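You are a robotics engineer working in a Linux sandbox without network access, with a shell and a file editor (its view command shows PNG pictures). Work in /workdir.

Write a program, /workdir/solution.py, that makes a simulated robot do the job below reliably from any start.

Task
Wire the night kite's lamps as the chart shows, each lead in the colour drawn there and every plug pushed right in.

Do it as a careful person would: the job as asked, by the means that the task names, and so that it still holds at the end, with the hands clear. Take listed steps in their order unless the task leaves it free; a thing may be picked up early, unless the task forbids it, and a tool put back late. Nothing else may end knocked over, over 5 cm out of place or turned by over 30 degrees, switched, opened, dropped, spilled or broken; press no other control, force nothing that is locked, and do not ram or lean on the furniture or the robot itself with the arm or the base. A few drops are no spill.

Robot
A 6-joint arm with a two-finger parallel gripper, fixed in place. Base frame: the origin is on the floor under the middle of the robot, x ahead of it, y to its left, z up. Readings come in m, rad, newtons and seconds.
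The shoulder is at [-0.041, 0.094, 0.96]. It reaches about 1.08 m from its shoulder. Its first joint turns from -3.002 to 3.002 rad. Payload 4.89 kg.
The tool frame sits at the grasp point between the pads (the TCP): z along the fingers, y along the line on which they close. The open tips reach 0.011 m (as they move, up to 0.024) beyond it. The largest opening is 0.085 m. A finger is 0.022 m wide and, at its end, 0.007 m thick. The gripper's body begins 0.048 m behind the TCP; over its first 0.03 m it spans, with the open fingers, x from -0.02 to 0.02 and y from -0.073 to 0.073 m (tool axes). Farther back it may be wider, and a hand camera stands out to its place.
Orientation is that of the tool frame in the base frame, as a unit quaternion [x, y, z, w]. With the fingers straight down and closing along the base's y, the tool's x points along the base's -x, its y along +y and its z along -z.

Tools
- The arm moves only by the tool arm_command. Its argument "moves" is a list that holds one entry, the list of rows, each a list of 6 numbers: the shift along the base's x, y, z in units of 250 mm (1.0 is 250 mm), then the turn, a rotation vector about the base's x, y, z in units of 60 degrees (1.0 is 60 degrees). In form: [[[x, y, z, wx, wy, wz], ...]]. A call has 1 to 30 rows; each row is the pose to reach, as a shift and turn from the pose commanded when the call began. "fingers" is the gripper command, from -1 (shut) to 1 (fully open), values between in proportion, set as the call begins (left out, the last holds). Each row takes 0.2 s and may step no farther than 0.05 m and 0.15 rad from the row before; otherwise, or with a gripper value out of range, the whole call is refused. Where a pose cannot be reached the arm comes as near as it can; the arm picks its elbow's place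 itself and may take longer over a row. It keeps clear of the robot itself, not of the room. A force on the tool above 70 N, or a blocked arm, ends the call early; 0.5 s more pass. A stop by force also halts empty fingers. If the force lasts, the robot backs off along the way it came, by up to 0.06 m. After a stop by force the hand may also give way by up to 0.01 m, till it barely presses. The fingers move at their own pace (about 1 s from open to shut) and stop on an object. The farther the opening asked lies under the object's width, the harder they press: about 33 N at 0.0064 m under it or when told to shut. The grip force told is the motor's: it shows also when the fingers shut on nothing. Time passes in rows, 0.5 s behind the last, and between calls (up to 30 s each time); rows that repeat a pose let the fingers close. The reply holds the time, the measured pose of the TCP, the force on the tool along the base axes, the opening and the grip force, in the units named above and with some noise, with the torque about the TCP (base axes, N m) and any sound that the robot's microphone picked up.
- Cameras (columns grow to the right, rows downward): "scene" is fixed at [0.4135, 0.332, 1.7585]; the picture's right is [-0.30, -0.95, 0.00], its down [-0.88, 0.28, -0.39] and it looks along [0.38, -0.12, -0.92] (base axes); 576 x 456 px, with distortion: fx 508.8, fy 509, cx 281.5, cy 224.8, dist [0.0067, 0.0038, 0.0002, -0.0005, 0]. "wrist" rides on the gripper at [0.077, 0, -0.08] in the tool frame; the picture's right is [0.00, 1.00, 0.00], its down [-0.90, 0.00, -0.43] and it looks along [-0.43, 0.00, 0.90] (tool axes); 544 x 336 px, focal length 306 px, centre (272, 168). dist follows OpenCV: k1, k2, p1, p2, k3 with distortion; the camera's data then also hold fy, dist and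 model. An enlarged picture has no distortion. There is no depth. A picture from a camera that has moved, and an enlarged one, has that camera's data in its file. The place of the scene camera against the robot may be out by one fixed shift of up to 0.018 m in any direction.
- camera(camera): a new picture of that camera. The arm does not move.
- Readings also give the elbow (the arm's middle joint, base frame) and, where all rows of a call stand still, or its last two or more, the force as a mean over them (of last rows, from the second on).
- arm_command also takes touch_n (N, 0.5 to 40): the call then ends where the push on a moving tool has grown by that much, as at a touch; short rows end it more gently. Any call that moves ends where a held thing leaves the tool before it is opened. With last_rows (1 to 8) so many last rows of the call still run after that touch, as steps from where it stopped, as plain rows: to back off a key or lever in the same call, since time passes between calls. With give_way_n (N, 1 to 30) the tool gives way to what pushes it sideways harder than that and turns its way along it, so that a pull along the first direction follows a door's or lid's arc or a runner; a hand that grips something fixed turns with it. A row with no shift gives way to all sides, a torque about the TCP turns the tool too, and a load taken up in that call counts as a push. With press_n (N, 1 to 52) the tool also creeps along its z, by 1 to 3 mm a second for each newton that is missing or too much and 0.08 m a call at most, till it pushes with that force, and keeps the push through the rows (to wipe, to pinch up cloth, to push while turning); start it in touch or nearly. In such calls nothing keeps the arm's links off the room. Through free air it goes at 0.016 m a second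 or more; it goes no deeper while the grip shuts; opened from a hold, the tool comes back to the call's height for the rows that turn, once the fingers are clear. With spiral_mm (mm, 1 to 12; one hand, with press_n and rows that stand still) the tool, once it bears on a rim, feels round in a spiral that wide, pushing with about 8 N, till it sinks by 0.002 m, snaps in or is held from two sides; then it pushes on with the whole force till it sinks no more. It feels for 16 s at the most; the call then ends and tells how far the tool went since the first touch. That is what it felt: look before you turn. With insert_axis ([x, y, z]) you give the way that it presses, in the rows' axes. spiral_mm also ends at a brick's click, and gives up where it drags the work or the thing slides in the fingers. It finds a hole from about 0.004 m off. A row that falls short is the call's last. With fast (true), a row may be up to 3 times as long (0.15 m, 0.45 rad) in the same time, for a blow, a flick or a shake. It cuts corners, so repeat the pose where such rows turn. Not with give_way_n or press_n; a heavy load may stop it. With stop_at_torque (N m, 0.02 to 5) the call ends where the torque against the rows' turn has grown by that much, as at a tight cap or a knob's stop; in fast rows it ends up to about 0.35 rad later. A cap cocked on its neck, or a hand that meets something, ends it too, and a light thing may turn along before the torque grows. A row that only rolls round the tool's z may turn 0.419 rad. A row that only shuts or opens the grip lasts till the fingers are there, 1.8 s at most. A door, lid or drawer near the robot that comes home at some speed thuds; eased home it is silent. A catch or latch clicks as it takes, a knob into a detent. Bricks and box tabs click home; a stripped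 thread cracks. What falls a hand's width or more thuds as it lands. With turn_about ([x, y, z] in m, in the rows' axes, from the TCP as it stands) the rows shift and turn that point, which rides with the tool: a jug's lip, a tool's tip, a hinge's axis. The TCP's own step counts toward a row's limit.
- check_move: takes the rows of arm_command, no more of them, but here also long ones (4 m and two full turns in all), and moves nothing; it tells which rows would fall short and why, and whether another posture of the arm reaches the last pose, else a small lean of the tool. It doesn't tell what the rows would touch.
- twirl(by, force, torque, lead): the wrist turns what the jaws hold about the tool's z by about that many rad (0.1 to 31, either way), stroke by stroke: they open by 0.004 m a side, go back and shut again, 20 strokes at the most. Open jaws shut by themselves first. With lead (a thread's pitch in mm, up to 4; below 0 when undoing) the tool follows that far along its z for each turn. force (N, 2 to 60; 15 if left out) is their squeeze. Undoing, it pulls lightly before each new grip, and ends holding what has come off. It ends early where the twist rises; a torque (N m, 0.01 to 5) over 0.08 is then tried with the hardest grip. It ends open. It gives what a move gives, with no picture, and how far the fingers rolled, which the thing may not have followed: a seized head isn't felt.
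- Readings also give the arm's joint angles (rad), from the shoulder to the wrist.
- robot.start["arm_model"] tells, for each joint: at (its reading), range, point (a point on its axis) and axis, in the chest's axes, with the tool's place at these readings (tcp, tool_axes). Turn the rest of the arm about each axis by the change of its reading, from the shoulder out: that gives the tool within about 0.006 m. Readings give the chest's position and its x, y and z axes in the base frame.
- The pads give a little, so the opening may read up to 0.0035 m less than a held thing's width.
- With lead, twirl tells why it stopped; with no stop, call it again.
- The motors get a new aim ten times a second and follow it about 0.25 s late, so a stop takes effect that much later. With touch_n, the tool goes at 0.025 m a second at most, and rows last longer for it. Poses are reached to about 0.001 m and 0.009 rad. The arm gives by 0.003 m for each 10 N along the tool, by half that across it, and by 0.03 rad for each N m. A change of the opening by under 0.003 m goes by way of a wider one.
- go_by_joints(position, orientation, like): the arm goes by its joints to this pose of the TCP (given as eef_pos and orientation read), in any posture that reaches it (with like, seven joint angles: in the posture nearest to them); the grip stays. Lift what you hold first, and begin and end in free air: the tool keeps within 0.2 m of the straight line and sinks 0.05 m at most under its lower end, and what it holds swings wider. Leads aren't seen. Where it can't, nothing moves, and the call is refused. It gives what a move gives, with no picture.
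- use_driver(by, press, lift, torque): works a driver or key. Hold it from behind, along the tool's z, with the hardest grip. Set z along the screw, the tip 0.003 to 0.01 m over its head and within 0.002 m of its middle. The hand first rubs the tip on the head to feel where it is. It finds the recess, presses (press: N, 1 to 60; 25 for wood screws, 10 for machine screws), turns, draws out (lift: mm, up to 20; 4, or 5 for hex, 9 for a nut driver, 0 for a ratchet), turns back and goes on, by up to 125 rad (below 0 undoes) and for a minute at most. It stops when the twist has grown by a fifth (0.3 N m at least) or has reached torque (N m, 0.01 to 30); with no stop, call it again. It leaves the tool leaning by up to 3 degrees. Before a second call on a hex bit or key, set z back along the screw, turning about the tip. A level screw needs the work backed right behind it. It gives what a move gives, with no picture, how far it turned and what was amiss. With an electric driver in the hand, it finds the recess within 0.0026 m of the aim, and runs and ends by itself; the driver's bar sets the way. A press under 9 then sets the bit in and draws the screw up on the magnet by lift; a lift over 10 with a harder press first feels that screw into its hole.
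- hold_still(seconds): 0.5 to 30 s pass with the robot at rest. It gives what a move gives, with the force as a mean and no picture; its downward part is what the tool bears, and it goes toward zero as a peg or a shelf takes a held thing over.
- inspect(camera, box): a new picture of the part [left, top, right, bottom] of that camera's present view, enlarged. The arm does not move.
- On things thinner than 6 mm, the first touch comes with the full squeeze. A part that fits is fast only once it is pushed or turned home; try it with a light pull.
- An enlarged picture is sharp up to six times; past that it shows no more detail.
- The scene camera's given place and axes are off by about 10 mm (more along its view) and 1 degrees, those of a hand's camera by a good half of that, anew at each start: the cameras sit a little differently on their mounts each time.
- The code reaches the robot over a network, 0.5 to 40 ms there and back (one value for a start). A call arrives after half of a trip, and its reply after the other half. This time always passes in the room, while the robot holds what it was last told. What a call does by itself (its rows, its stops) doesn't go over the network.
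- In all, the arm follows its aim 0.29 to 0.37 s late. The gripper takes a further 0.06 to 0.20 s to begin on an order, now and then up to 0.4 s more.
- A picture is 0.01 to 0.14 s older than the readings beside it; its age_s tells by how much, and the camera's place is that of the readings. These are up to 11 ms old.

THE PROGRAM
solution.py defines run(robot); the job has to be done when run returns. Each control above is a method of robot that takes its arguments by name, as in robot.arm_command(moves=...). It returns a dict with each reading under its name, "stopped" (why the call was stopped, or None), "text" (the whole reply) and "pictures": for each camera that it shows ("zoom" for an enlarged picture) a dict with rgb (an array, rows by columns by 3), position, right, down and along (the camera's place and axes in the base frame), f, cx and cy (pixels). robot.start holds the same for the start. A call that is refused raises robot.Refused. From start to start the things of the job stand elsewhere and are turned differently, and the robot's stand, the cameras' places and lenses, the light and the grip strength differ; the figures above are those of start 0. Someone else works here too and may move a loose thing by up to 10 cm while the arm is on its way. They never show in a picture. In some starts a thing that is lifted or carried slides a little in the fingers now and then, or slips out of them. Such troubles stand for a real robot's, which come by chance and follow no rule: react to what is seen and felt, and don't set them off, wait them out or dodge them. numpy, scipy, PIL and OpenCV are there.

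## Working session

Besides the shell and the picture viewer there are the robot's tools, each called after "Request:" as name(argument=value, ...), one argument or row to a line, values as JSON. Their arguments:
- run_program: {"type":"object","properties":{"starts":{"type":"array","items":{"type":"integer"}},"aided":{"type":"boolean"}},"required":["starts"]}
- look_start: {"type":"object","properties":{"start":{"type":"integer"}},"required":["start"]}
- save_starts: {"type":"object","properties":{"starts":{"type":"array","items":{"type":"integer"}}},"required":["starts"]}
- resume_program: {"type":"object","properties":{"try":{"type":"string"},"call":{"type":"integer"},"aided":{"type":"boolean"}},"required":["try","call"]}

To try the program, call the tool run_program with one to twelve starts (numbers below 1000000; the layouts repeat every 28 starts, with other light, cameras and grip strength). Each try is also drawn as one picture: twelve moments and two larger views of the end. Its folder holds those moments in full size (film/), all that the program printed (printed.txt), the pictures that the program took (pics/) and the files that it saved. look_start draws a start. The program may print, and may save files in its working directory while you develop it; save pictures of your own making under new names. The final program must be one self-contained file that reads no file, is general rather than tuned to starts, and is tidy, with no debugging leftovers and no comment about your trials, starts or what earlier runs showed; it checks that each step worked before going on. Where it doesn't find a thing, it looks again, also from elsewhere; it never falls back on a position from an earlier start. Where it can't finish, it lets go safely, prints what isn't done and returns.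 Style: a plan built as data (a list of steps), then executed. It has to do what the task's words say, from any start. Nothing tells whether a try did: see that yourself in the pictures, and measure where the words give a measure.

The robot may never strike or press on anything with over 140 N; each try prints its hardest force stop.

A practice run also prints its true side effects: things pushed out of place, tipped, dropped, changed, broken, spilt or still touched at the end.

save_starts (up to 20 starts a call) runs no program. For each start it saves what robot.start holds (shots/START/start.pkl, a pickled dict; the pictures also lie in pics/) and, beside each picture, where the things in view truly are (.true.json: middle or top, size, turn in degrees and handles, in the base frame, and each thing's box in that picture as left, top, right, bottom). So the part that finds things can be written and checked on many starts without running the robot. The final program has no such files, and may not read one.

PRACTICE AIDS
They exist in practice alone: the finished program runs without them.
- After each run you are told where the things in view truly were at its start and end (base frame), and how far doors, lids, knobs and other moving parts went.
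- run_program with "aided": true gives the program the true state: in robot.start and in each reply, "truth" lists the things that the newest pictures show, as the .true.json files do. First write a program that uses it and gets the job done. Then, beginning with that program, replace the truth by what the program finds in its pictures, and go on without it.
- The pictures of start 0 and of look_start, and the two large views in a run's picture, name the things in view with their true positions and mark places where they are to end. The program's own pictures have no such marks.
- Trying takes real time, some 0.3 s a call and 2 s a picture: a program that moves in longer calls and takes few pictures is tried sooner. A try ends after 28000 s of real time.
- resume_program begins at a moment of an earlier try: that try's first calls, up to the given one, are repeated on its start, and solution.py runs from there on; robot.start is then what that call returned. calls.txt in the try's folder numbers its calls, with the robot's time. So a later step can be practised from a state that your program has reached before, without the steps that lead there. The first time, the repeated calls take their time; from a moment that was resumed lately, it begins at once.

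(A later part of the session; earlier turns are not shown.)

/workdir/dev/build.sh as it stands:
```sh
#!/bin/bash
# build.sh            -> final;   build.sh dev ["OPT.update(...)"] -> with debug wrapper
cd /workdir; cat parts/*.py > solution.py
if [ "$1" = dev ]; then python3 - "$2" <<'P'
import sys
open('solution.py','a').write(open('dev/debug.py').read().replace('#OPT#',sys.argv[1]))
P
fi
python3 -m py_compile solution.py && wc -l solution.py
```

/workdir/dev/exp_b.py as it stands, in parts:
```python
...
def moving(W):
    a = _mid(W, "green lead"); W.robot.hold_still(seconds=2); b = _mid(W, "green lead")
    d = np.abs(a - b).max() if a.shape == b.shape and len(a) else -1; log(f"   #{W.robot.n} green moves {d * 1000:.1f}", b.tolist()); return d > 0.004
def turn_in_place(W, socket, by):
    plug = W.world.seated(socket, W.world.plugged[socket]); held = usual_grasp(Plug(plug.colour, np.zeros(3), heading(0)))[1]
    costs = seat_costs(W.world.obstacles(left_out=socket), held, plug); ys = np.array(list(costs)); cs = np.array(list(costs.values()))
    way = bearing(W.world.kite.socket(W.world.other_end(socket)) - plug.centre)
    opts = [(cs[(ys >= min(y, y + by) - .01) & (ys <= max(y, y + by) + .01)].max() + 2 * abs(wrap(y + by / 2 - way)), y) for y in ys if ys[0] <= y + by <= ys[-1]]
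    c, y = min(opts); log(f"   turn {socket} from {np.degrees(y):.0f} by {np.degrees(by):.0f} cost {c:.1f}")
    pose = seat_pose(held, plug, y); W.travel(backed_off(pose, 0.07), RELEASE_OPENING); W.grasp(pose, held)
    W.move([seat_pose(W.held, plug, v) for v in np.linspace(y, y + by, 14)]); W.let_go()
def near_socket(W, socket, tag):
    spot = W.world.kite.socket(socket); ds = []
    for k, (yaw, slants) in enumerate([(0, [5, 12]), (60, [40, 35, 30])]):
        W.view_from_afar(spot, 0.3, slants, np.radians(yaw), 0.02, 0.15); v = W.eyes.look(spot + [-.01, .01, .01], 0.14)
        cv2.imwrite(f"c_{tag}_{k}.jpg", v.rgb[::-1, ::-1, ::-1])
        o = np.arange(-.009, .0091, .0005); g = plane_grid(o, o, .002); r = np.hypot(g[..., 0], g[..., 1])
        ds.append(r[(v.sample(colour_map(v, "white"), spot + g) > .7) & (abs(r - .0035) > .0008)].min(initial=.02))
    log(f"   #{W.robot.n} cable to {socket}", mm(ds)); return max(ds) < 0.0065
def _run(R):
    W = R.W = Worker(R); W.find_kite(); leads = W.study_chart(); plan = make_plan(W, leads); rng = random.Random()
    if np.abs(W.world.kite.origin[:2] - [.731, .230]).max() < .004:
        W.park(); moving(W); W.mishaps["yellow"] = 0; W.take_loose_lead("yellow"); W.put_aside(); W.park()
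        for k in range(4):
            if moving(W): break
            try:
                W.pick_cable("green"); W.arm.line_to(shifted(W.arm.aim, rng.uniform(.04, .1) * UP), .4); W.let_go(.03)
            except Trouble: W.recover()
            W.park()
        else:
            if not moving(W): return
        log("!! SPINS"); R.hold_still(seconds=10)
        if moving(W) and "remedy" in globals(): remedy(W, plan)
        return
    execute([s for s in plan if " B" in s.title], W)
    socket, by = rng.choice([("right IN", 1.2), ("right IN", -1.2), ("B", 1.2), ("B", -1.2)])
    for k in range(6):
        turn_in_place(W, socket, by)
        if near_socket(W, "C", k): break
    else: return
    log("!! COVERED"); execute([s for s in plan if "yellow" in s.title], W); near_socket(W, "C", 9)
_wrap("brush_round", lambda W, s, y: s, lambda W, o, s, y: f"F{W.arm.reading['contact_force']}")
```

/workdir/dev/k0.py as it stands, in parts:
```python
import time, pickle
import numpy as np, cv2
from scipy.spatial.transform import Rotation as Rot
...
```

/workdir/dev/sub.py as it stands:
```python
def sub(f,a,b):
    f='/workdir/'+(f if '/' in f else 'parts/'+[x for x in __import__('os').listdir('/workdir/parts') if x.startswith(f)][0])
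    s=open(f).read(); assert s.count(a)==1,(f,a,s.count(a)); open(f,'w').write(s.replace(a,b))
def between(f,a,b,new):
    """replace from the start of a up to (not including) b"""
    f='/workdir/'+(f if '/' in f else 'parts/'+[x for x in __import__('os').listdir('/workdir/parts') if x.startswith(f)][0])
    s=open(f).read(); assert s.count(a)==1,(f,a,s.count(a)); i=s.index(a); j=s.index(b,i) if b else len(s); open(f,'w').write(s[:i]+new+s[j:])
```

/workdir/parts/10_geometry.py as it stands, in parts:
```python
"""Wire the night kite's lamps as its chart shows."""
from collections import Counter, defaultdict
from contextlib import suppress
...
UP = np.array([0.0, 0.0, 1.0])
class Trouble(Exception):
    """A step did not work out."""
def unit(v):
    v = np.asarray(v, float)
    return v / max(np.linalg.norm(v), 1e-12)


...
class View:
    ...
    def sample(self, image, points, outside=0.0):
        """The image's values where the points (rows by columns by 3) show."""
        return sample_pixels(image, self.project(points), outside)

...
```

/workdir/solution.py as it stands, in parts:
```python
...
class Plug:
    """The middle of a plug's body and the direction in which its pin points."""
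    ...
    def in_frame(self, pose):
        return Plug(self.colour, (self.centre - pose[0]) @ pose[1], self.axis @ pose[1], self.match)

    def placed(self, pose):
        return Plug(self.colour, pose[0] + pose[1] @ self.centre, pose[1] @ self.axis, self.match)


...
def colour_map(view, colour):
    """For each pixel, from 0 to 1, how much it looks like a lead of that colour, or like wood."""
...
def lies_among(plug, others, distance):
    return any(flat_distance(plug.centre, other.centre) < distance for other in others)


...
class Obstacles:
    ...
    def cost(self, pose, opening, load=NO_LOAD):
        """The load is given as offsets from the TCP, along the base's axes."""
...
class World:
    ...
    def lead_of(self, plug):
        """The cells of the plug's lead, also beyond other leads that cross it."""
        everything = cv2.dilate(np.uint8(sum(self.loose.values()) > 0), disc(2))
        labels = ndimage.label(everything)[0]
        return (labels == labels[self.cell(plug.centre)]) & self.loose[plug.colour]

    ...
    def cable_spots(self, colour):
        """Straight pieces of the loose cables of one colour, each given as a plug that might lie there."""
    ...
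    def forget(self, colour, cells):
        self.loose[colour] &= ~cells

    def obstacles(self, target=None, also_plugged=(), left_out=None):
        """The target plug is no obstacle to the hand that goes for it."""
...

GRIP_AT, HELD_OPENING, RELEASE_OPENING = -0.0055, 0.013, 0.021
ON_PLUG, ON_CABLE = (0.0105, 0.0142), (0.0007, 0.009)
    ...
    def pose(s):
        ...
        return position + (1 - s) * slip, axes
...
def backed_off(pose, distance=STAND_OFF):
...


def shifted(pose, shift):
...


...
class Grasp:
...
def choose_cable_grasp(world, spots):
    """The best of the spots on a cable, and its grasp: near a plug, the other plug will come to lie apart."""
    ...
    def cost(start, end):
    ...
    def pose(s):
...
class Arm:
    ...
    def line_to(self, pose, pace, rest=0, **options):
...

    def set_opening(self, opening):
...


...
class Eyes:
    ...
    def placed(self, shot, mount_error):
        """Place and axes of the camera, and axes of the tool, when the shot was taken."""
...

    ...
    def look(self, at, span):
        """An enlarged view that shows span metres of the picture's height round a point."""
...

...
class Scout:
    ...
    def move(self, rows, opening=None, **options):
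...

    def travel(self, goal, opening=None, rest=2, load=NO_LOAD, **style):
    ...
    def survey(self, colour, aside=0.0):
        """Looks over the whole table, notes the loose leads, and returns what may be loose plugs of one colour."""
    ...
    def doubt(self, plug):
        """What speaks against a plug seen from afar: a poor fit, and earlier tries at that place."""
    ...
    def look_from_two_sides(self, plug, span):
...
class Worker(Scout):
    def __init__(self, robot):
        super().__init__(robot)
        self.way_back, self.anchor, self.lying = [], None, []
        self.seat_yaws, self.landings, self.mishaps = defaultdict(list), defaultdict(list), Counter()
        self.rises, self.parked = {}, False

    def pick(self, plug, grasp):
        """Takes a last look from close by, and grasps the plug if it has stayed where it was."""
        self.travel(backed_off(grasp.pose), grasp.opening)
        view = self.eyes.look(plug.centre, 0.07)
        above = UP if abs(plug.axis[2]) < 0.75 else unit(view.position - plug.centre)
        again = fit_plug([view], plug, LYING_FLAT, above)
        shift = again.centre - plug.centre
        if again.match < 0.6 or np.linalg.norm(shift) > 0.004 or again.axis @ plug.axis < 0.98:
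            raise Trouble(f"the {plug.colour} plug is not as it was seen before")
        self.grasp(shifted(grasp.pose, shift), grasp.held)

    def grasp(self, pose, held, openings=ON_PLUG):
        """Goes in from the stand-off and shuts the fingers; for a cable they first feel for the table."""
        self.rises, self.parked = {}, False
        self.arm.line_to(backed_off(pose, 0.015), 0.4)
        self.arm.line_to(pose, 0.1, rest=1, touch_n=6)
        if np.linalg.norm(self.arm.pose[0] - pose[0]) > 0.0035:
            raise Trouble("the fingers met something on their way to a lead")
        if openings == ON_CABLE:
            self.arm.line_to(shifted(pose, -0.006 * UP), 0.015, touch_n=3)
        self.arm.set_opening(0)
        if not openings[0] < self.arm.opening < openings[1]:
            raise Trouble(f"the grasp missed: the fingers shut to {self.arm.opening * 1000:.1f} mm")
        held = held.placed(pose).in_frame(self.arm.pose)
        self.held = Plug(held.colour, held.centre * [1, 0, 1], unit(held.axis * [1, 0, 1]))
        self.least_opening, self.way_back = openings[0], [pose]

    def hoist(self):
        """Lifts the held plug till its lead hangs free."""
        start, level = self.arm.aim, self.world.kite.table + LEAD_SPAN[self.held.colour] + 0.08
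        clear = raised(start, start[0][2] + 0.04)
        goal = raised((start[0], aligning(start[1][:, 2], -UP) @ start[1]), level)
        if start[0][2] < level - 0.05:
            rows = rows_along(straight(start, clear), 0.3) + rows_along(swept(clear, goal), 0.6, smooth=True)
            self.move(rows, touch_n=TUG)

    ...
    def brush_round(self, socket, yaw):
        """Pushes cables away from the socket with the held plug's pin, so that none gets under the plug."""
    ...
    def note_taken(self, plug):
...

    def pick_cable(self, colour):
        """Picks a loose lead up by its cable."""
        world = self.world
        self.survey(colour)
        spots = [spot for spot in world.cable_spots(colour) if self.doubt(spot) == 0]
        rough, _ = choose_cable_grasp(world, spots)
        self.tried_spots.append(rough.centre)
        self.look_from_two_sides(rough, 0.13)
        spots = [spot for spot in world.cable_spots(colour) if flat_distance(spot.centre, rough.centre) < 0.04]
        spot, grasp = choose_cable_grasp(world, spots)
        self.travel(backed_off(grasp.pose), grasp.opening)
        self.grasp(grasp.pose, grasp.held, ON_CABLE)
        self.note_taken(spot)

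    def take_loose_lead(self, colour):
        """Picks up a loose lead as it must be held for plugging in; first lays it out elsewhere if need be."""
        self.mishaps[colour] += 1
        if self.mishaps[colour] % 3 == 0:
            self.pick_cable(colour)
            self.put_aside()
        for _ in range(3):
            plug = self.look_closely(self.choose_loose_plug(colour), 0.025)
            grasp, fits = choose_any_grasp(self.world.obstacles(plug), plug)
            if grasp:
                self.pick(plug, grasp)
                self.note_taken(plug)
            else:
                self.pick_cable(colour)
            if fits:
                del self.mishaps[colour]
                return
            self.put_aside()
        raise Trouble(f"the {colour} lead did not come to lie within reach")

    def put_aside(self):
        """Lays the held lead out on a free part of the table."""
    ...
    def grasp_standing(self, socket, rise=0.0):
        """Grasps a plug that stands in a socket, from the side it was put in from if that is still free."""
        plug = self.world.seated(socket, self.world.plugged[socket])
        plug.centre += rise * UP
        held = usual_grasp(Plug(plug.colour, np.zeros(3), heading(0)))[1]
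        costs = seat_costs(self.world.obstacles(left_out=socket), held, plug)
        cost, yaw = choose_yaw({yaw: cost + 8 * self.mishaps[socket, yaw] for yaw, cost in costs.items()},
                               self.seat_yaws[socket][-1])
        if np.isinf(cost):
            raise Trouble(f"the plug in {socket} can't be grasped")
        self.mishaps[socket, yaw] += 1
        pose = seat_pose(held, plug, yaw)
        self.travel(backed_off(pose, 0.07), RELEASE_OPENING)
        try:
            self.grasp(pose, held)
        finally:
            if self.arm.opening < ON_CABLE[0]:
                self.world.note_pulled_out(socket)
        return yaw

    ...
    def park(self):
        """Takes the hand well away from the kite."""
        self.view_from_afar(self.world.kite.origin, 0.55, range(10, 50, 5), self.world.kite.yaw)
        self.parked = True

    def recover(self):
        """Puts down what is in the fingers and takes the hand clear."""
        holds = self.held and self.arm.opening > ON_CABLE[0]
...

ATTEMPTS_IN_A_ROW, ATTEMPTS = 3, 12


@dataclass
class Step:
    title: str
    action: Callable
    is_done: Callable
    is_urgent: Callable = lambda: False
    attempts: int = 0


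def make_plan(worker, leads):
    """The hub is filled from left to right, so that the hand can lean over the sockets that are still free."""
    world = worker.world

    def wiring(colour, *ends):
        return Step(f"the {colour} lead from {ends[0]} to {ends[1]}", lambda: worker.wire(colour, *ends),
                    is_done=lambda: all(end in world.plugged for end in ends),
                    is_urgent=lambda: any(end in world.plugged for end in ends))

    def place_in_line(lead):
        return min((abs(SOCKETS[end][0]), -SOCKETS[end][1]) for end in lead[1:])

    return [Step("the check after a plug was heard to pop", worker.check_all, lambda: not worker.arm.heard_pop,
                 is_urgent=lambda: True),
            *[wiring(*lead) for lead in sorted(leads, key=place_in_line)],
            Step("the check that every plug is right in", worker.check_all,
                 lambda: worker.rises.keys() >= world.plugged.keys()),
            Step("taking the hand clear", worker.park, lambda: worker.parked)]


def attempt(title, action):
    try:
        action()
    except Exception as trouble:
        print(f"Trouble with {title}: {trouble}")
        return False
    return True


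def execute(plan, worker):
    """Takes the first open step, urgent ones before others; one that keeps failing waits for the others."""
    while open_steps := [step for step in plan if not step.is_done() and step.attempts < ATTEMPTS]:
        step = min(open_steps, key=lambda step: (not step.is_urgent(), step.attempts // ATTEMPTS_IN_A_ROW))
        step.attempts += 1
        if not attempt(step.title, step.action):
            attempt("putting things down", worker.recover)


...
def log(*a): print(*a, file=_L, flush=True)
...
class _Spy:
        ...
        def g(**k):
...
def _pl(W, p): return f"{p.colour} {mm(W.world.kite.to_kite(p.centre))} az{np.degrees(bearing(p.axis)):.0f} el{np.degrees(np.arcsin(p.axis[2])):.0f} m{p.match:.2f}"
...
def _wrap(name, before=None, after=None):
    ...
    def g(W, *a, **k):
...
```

View /workdir/v/a.png

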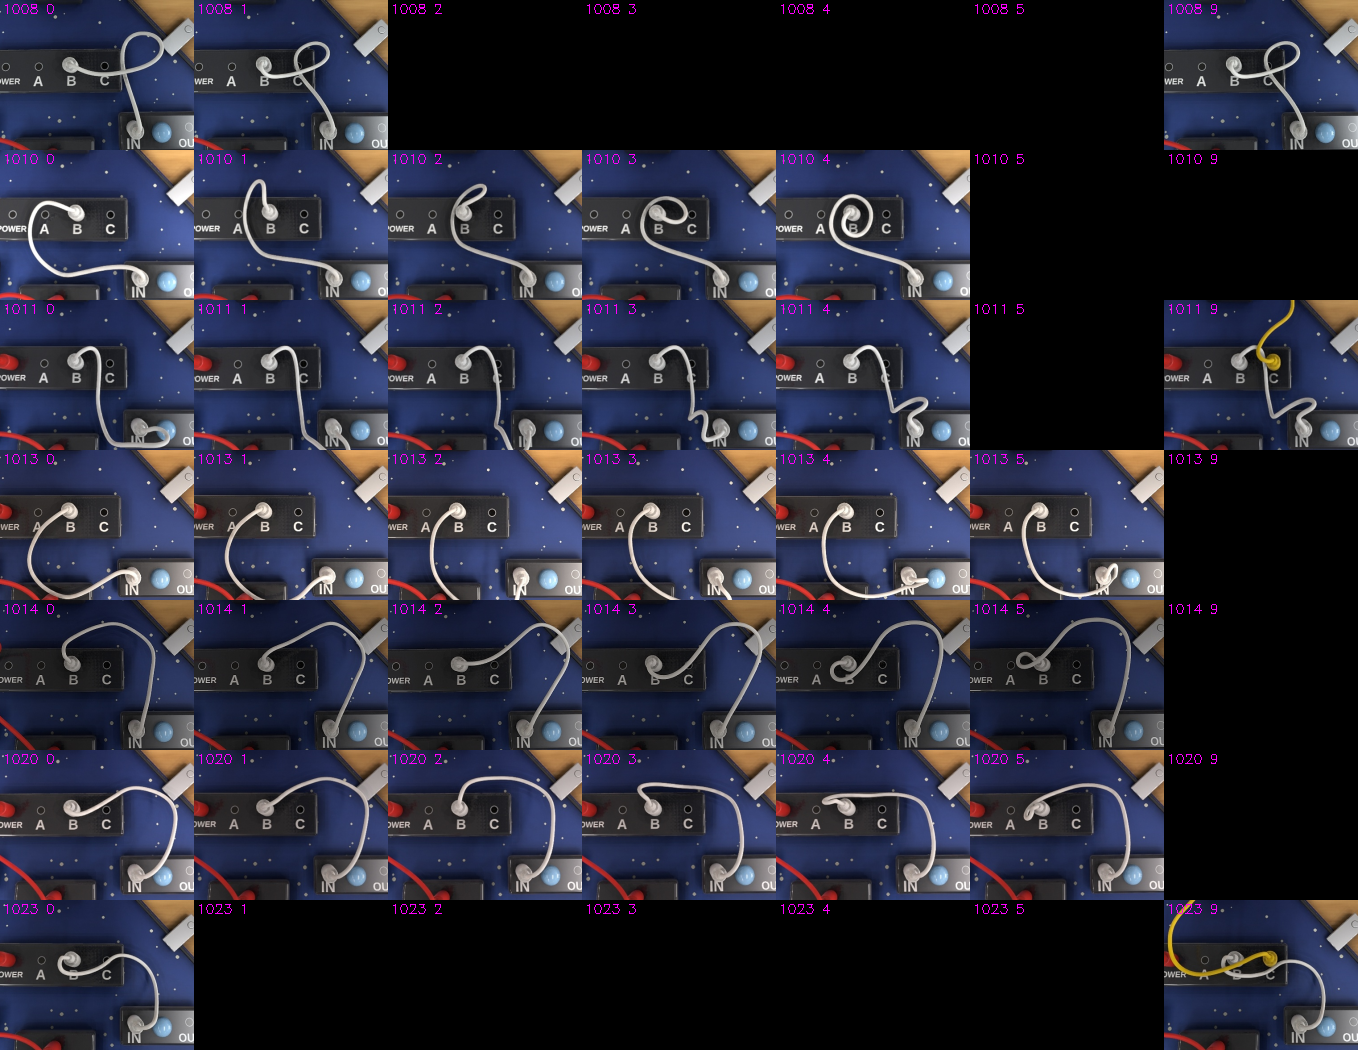

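```bash
cd /workdir && python - <<'E'
exec(open('/workdir/dev/sub.py').read())
between('60','    def grasp(self, pose, held, openings=ON_PLUG):','    def hoist(self):','''    def go_in(self, pose):
        """Goes from the stand-off to the grasp, gently at the end."""
        self.arm.line_to(backed_off(pose, 0.015), 0.4)
        self.arm.line_to(pose, 0.1, rest=1, touch_n=6)
        if np.linalg.norm(self.arm.pose[0] - pose[0]) > 0.0035:
            raise Trouble("the fingers met something on their way to a lead")

    def shut(self, pose, held, openings=ON_PLUG):
        """Shuts the fingers, and makes sure that what they hold is as thick as it should be."""
        self.rises = {}
        self.arm.set_opening(0)
        if not openings[0] < self.arm.opening < openings[1]:
            raise Trouble(f"the grasp missed: the fingers shut to {self.arm.opening * 1000:.1f} mm")
        held = held.placed(pose).in_frame(self.arm.pose)
        self.held = Plug(held.colour, held.centre * [1, 0, 1], unit(held.axis * [1, 0, 1]))
        self.least_opening, self.way_back = openings[0], [pose]

''')
sub('60','''        self.grasp(shifted(grasp.pose, shift), grasp.held)
''','''        self.go_in(shifted(grasp.pose, shift))
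        self.shut(shifted(grasp.pose, shift), grasp.held)
''')
sub('60','''        self.travel(backed_off(pose, 0.07), RELEASE_OPENING)
        try:
            self.grasp(pose, held)
''','''        self.travel(backed_off(pose, 0.07), RELEASE_OPENING)
        self.go_in(pose)
        try:
            self.shut(pose, held)
''')
between('60','    def pick_cable(self, colour):','    def take_loose_lead(self','''    def pick_cable(self, colour):
        """Picks a loose lead up by its cable; the fingers feel for the table before they shut."""
        world = self.world
        self.survey(colour)
        spot, grasp = choose_cable_grasp(world, [spot for spot in world.cable_spots(colour) if self.doubt(spot) == 0])
        self.tried_spots.append(spot.centre)
        self.look_from_two_sides(spot, 0.13)
        if still_there := [near for near in world.cable_spots(colour) if lies_among(near, [spot], 0.04)]:
            spot, grasp = choose_cable_grasp(world, still_there)
            self.travel(backed_off(grasp.pose), grasp.opening)
            self.go_in(grasp.pose)
            self.arm.line_to(shifted(grasp.pose, -0.006 * UP), 0.015, touch_n=3)
        else:
            self.catch_cable(spot, grasp.pose)
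        self.shut(grasp.pose, grasp.held, ON_CABLE)
        self.note_taken(spot)

    def catch_cable(self, spot, pose):
        """For a lead that keeps rolling about: hovers with wide fingers, and sets them round it as it passes."""
        if np.isinf(self.world.obstacles().cost(pose, CATCH_OPENING)):
            raise Trouble("there is no room to catch the cable")
        self.travel(backed_off(pose, 0.04), CATCH_OPENING)
        between_fingers = spot.centre + np.linspace(-0.3, 0.3, 37)[None, :, None] * CATCH_OPENING * pose[1][:, 1]
        for _ in range(60):
            view = self.eyes.look(spot.centre, 0.1)
            if view.sample(colour_map(view, spot.colour), between_fingers).max() > 0.5:
                self.move([pose])
                return
            time.sleep(0.2)
        raise Trouble(f"the {spot.colour} cable is not where it was expected")

''')
sub('45','GRIP_AT, HELD_OPENING, RELEASE_OPENING = -0.0055, 0.013, 0.021','GRIP_AT, HELD_OPENING, RELEASE_OPENING, CATCH_OPENING = -0.0055, 0.013, 0.021, 0.06')
sub('10','from collections import','import time\nfrom collections import')
sub('60','''        self.rises, self.parked = {}, False

    def pick(''','''        self.rises = {}

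    def pick(''')
sub('60','''self.world.kite.yaw)
        self.parked = True
''','''self.world.kite.yaw)

    def is_parked(self):
        return self.arm.pose[0][2] > self.world.kite.table + 0.25
''')
sub('70','''ATTEMPTS_IN_A_ROW, ATTEMPTS = 3, 12
''','''ATTEMPTS_IN_A_ROW, ATTEMPTS = 3, 12
AT_ONCE, IN_TURN, AT_THE_END = range(3)
''')
sub('70','''    is_urgent: Callable = lambda: False
''','''    when: Callable
''')
sub('70','''                    is_urgent=lambda: any(end in world.plugged for end in ends))''','''                    when=lambda: AT_ONCE if any(end in world.plugged for end in ends) else IN_TURN)''')
between('70','    return [Step("the check after','def attempt(','''    return [Step("the check after a plug was heard to pop", worker.check_all,
                 is_done=lambda: not worker.arm.heard_pop, when=lambda: AT_ONCE),
            *[wiring(*lead) for lead in sorted(leads, key=place_in_line)],
            Step("the check that every plug is right in", worker.check_all,
                 is_done=lambda: worker.rises.keys() >= world.plugged.keys(), when=lambda: AT_THE_END),
            Step("taking the hand clear", worker.park, is_done=worker.is_parked, when=lambda: AT_THE_END)]


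''')
sub('70','(not step.is_urgent(), step.attempts','(step.when(), step.attempts')
E
sed -n '/def sample/,/^$/p' parts/10_geometry.py
cat > dev/exp_c.py <<'E'


# ======== EXPERIMENT: brush at every socket; twist B lead over C; catch the last green lead
exec(open("/workdir/dev/exp_b.py").read().split("def _run(R)")[0].replace("W.grasp(pose, held)", "W.go_in(pose); W.shut(pose, held)"))
_ph = Worker.push_home
def _ph2(W, socket, yaw):
    if not W.seat_yaws[socket]: W.brush_round(socket, yaw)
    _ph(W, socket, yaw)
Worker.push_home = _ph2
_w = Worker.wire; DONE = set()
def _w2(W, colour, *ends):
    if colour == "yellow" and "twist" not in DONE:
        DONE.add("twist")
        for k in range(3):
            turn_in_place(W, "right IN", -1.2)
            if near_socket(W, "C", k): log("!! COVERED"); break
    if colour == "green" and "look" not in DONE:
        DONE.add("look"); near_socket(W, "C", 9); W.park()
        if moving(W): log("!! SPINS"); DONE.add("catch")
    elif colour == "green" and len(W.world.plugged) == 10 and "catch" not in DONE:
        DONE.add("catch"); W.survey(colour); spot, g = choose_cable_grasp(W.world, W.world.cable_spots(colour)); W.world.forget(colour, W.world.lead_of(spot))
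        W.catch_cable(spot, g.pose); W.shut(g.pose, g.held, ON_CABLE); log("!! caught", W.arm.opening, W.arm.reading["contact_force"]); W.put_aside()
    _w(W, colour, *ends)
Worker.wire = _w2
_wrap("brush_round", None, lambda W, o, s, y: f"{s} F{W.arm.reading['contact_force']}")
_wrap("catch_cable", lambda W, s, p: _pl(W, s), lambda W, o, s, p: f"F{W.arm.reading['contact_force']}")
E
dev/build.sh dev "OPT.update(snaps=False, grips=False)"; cat dev/exp_c.py >> solution.py; python -m py_compile solution.py
```

```text
    def sample(self, image, points, outside=0.0):
        """The image's values where the points (rows by columns by 3) show."""
        return sample_pixels(image, self.project(points), outside)

def sample_pixels(image, pixels, outside=0.0):
    return cv2.remap(image, np.clip(pixels, -9999, 9999).astype(np.float32), None, cv2.INTER_LINEAR,
                     borderMode=cv2.BORDER_CONSTANT, borderValue=(outside,) * 4)

2089 solution.py
```

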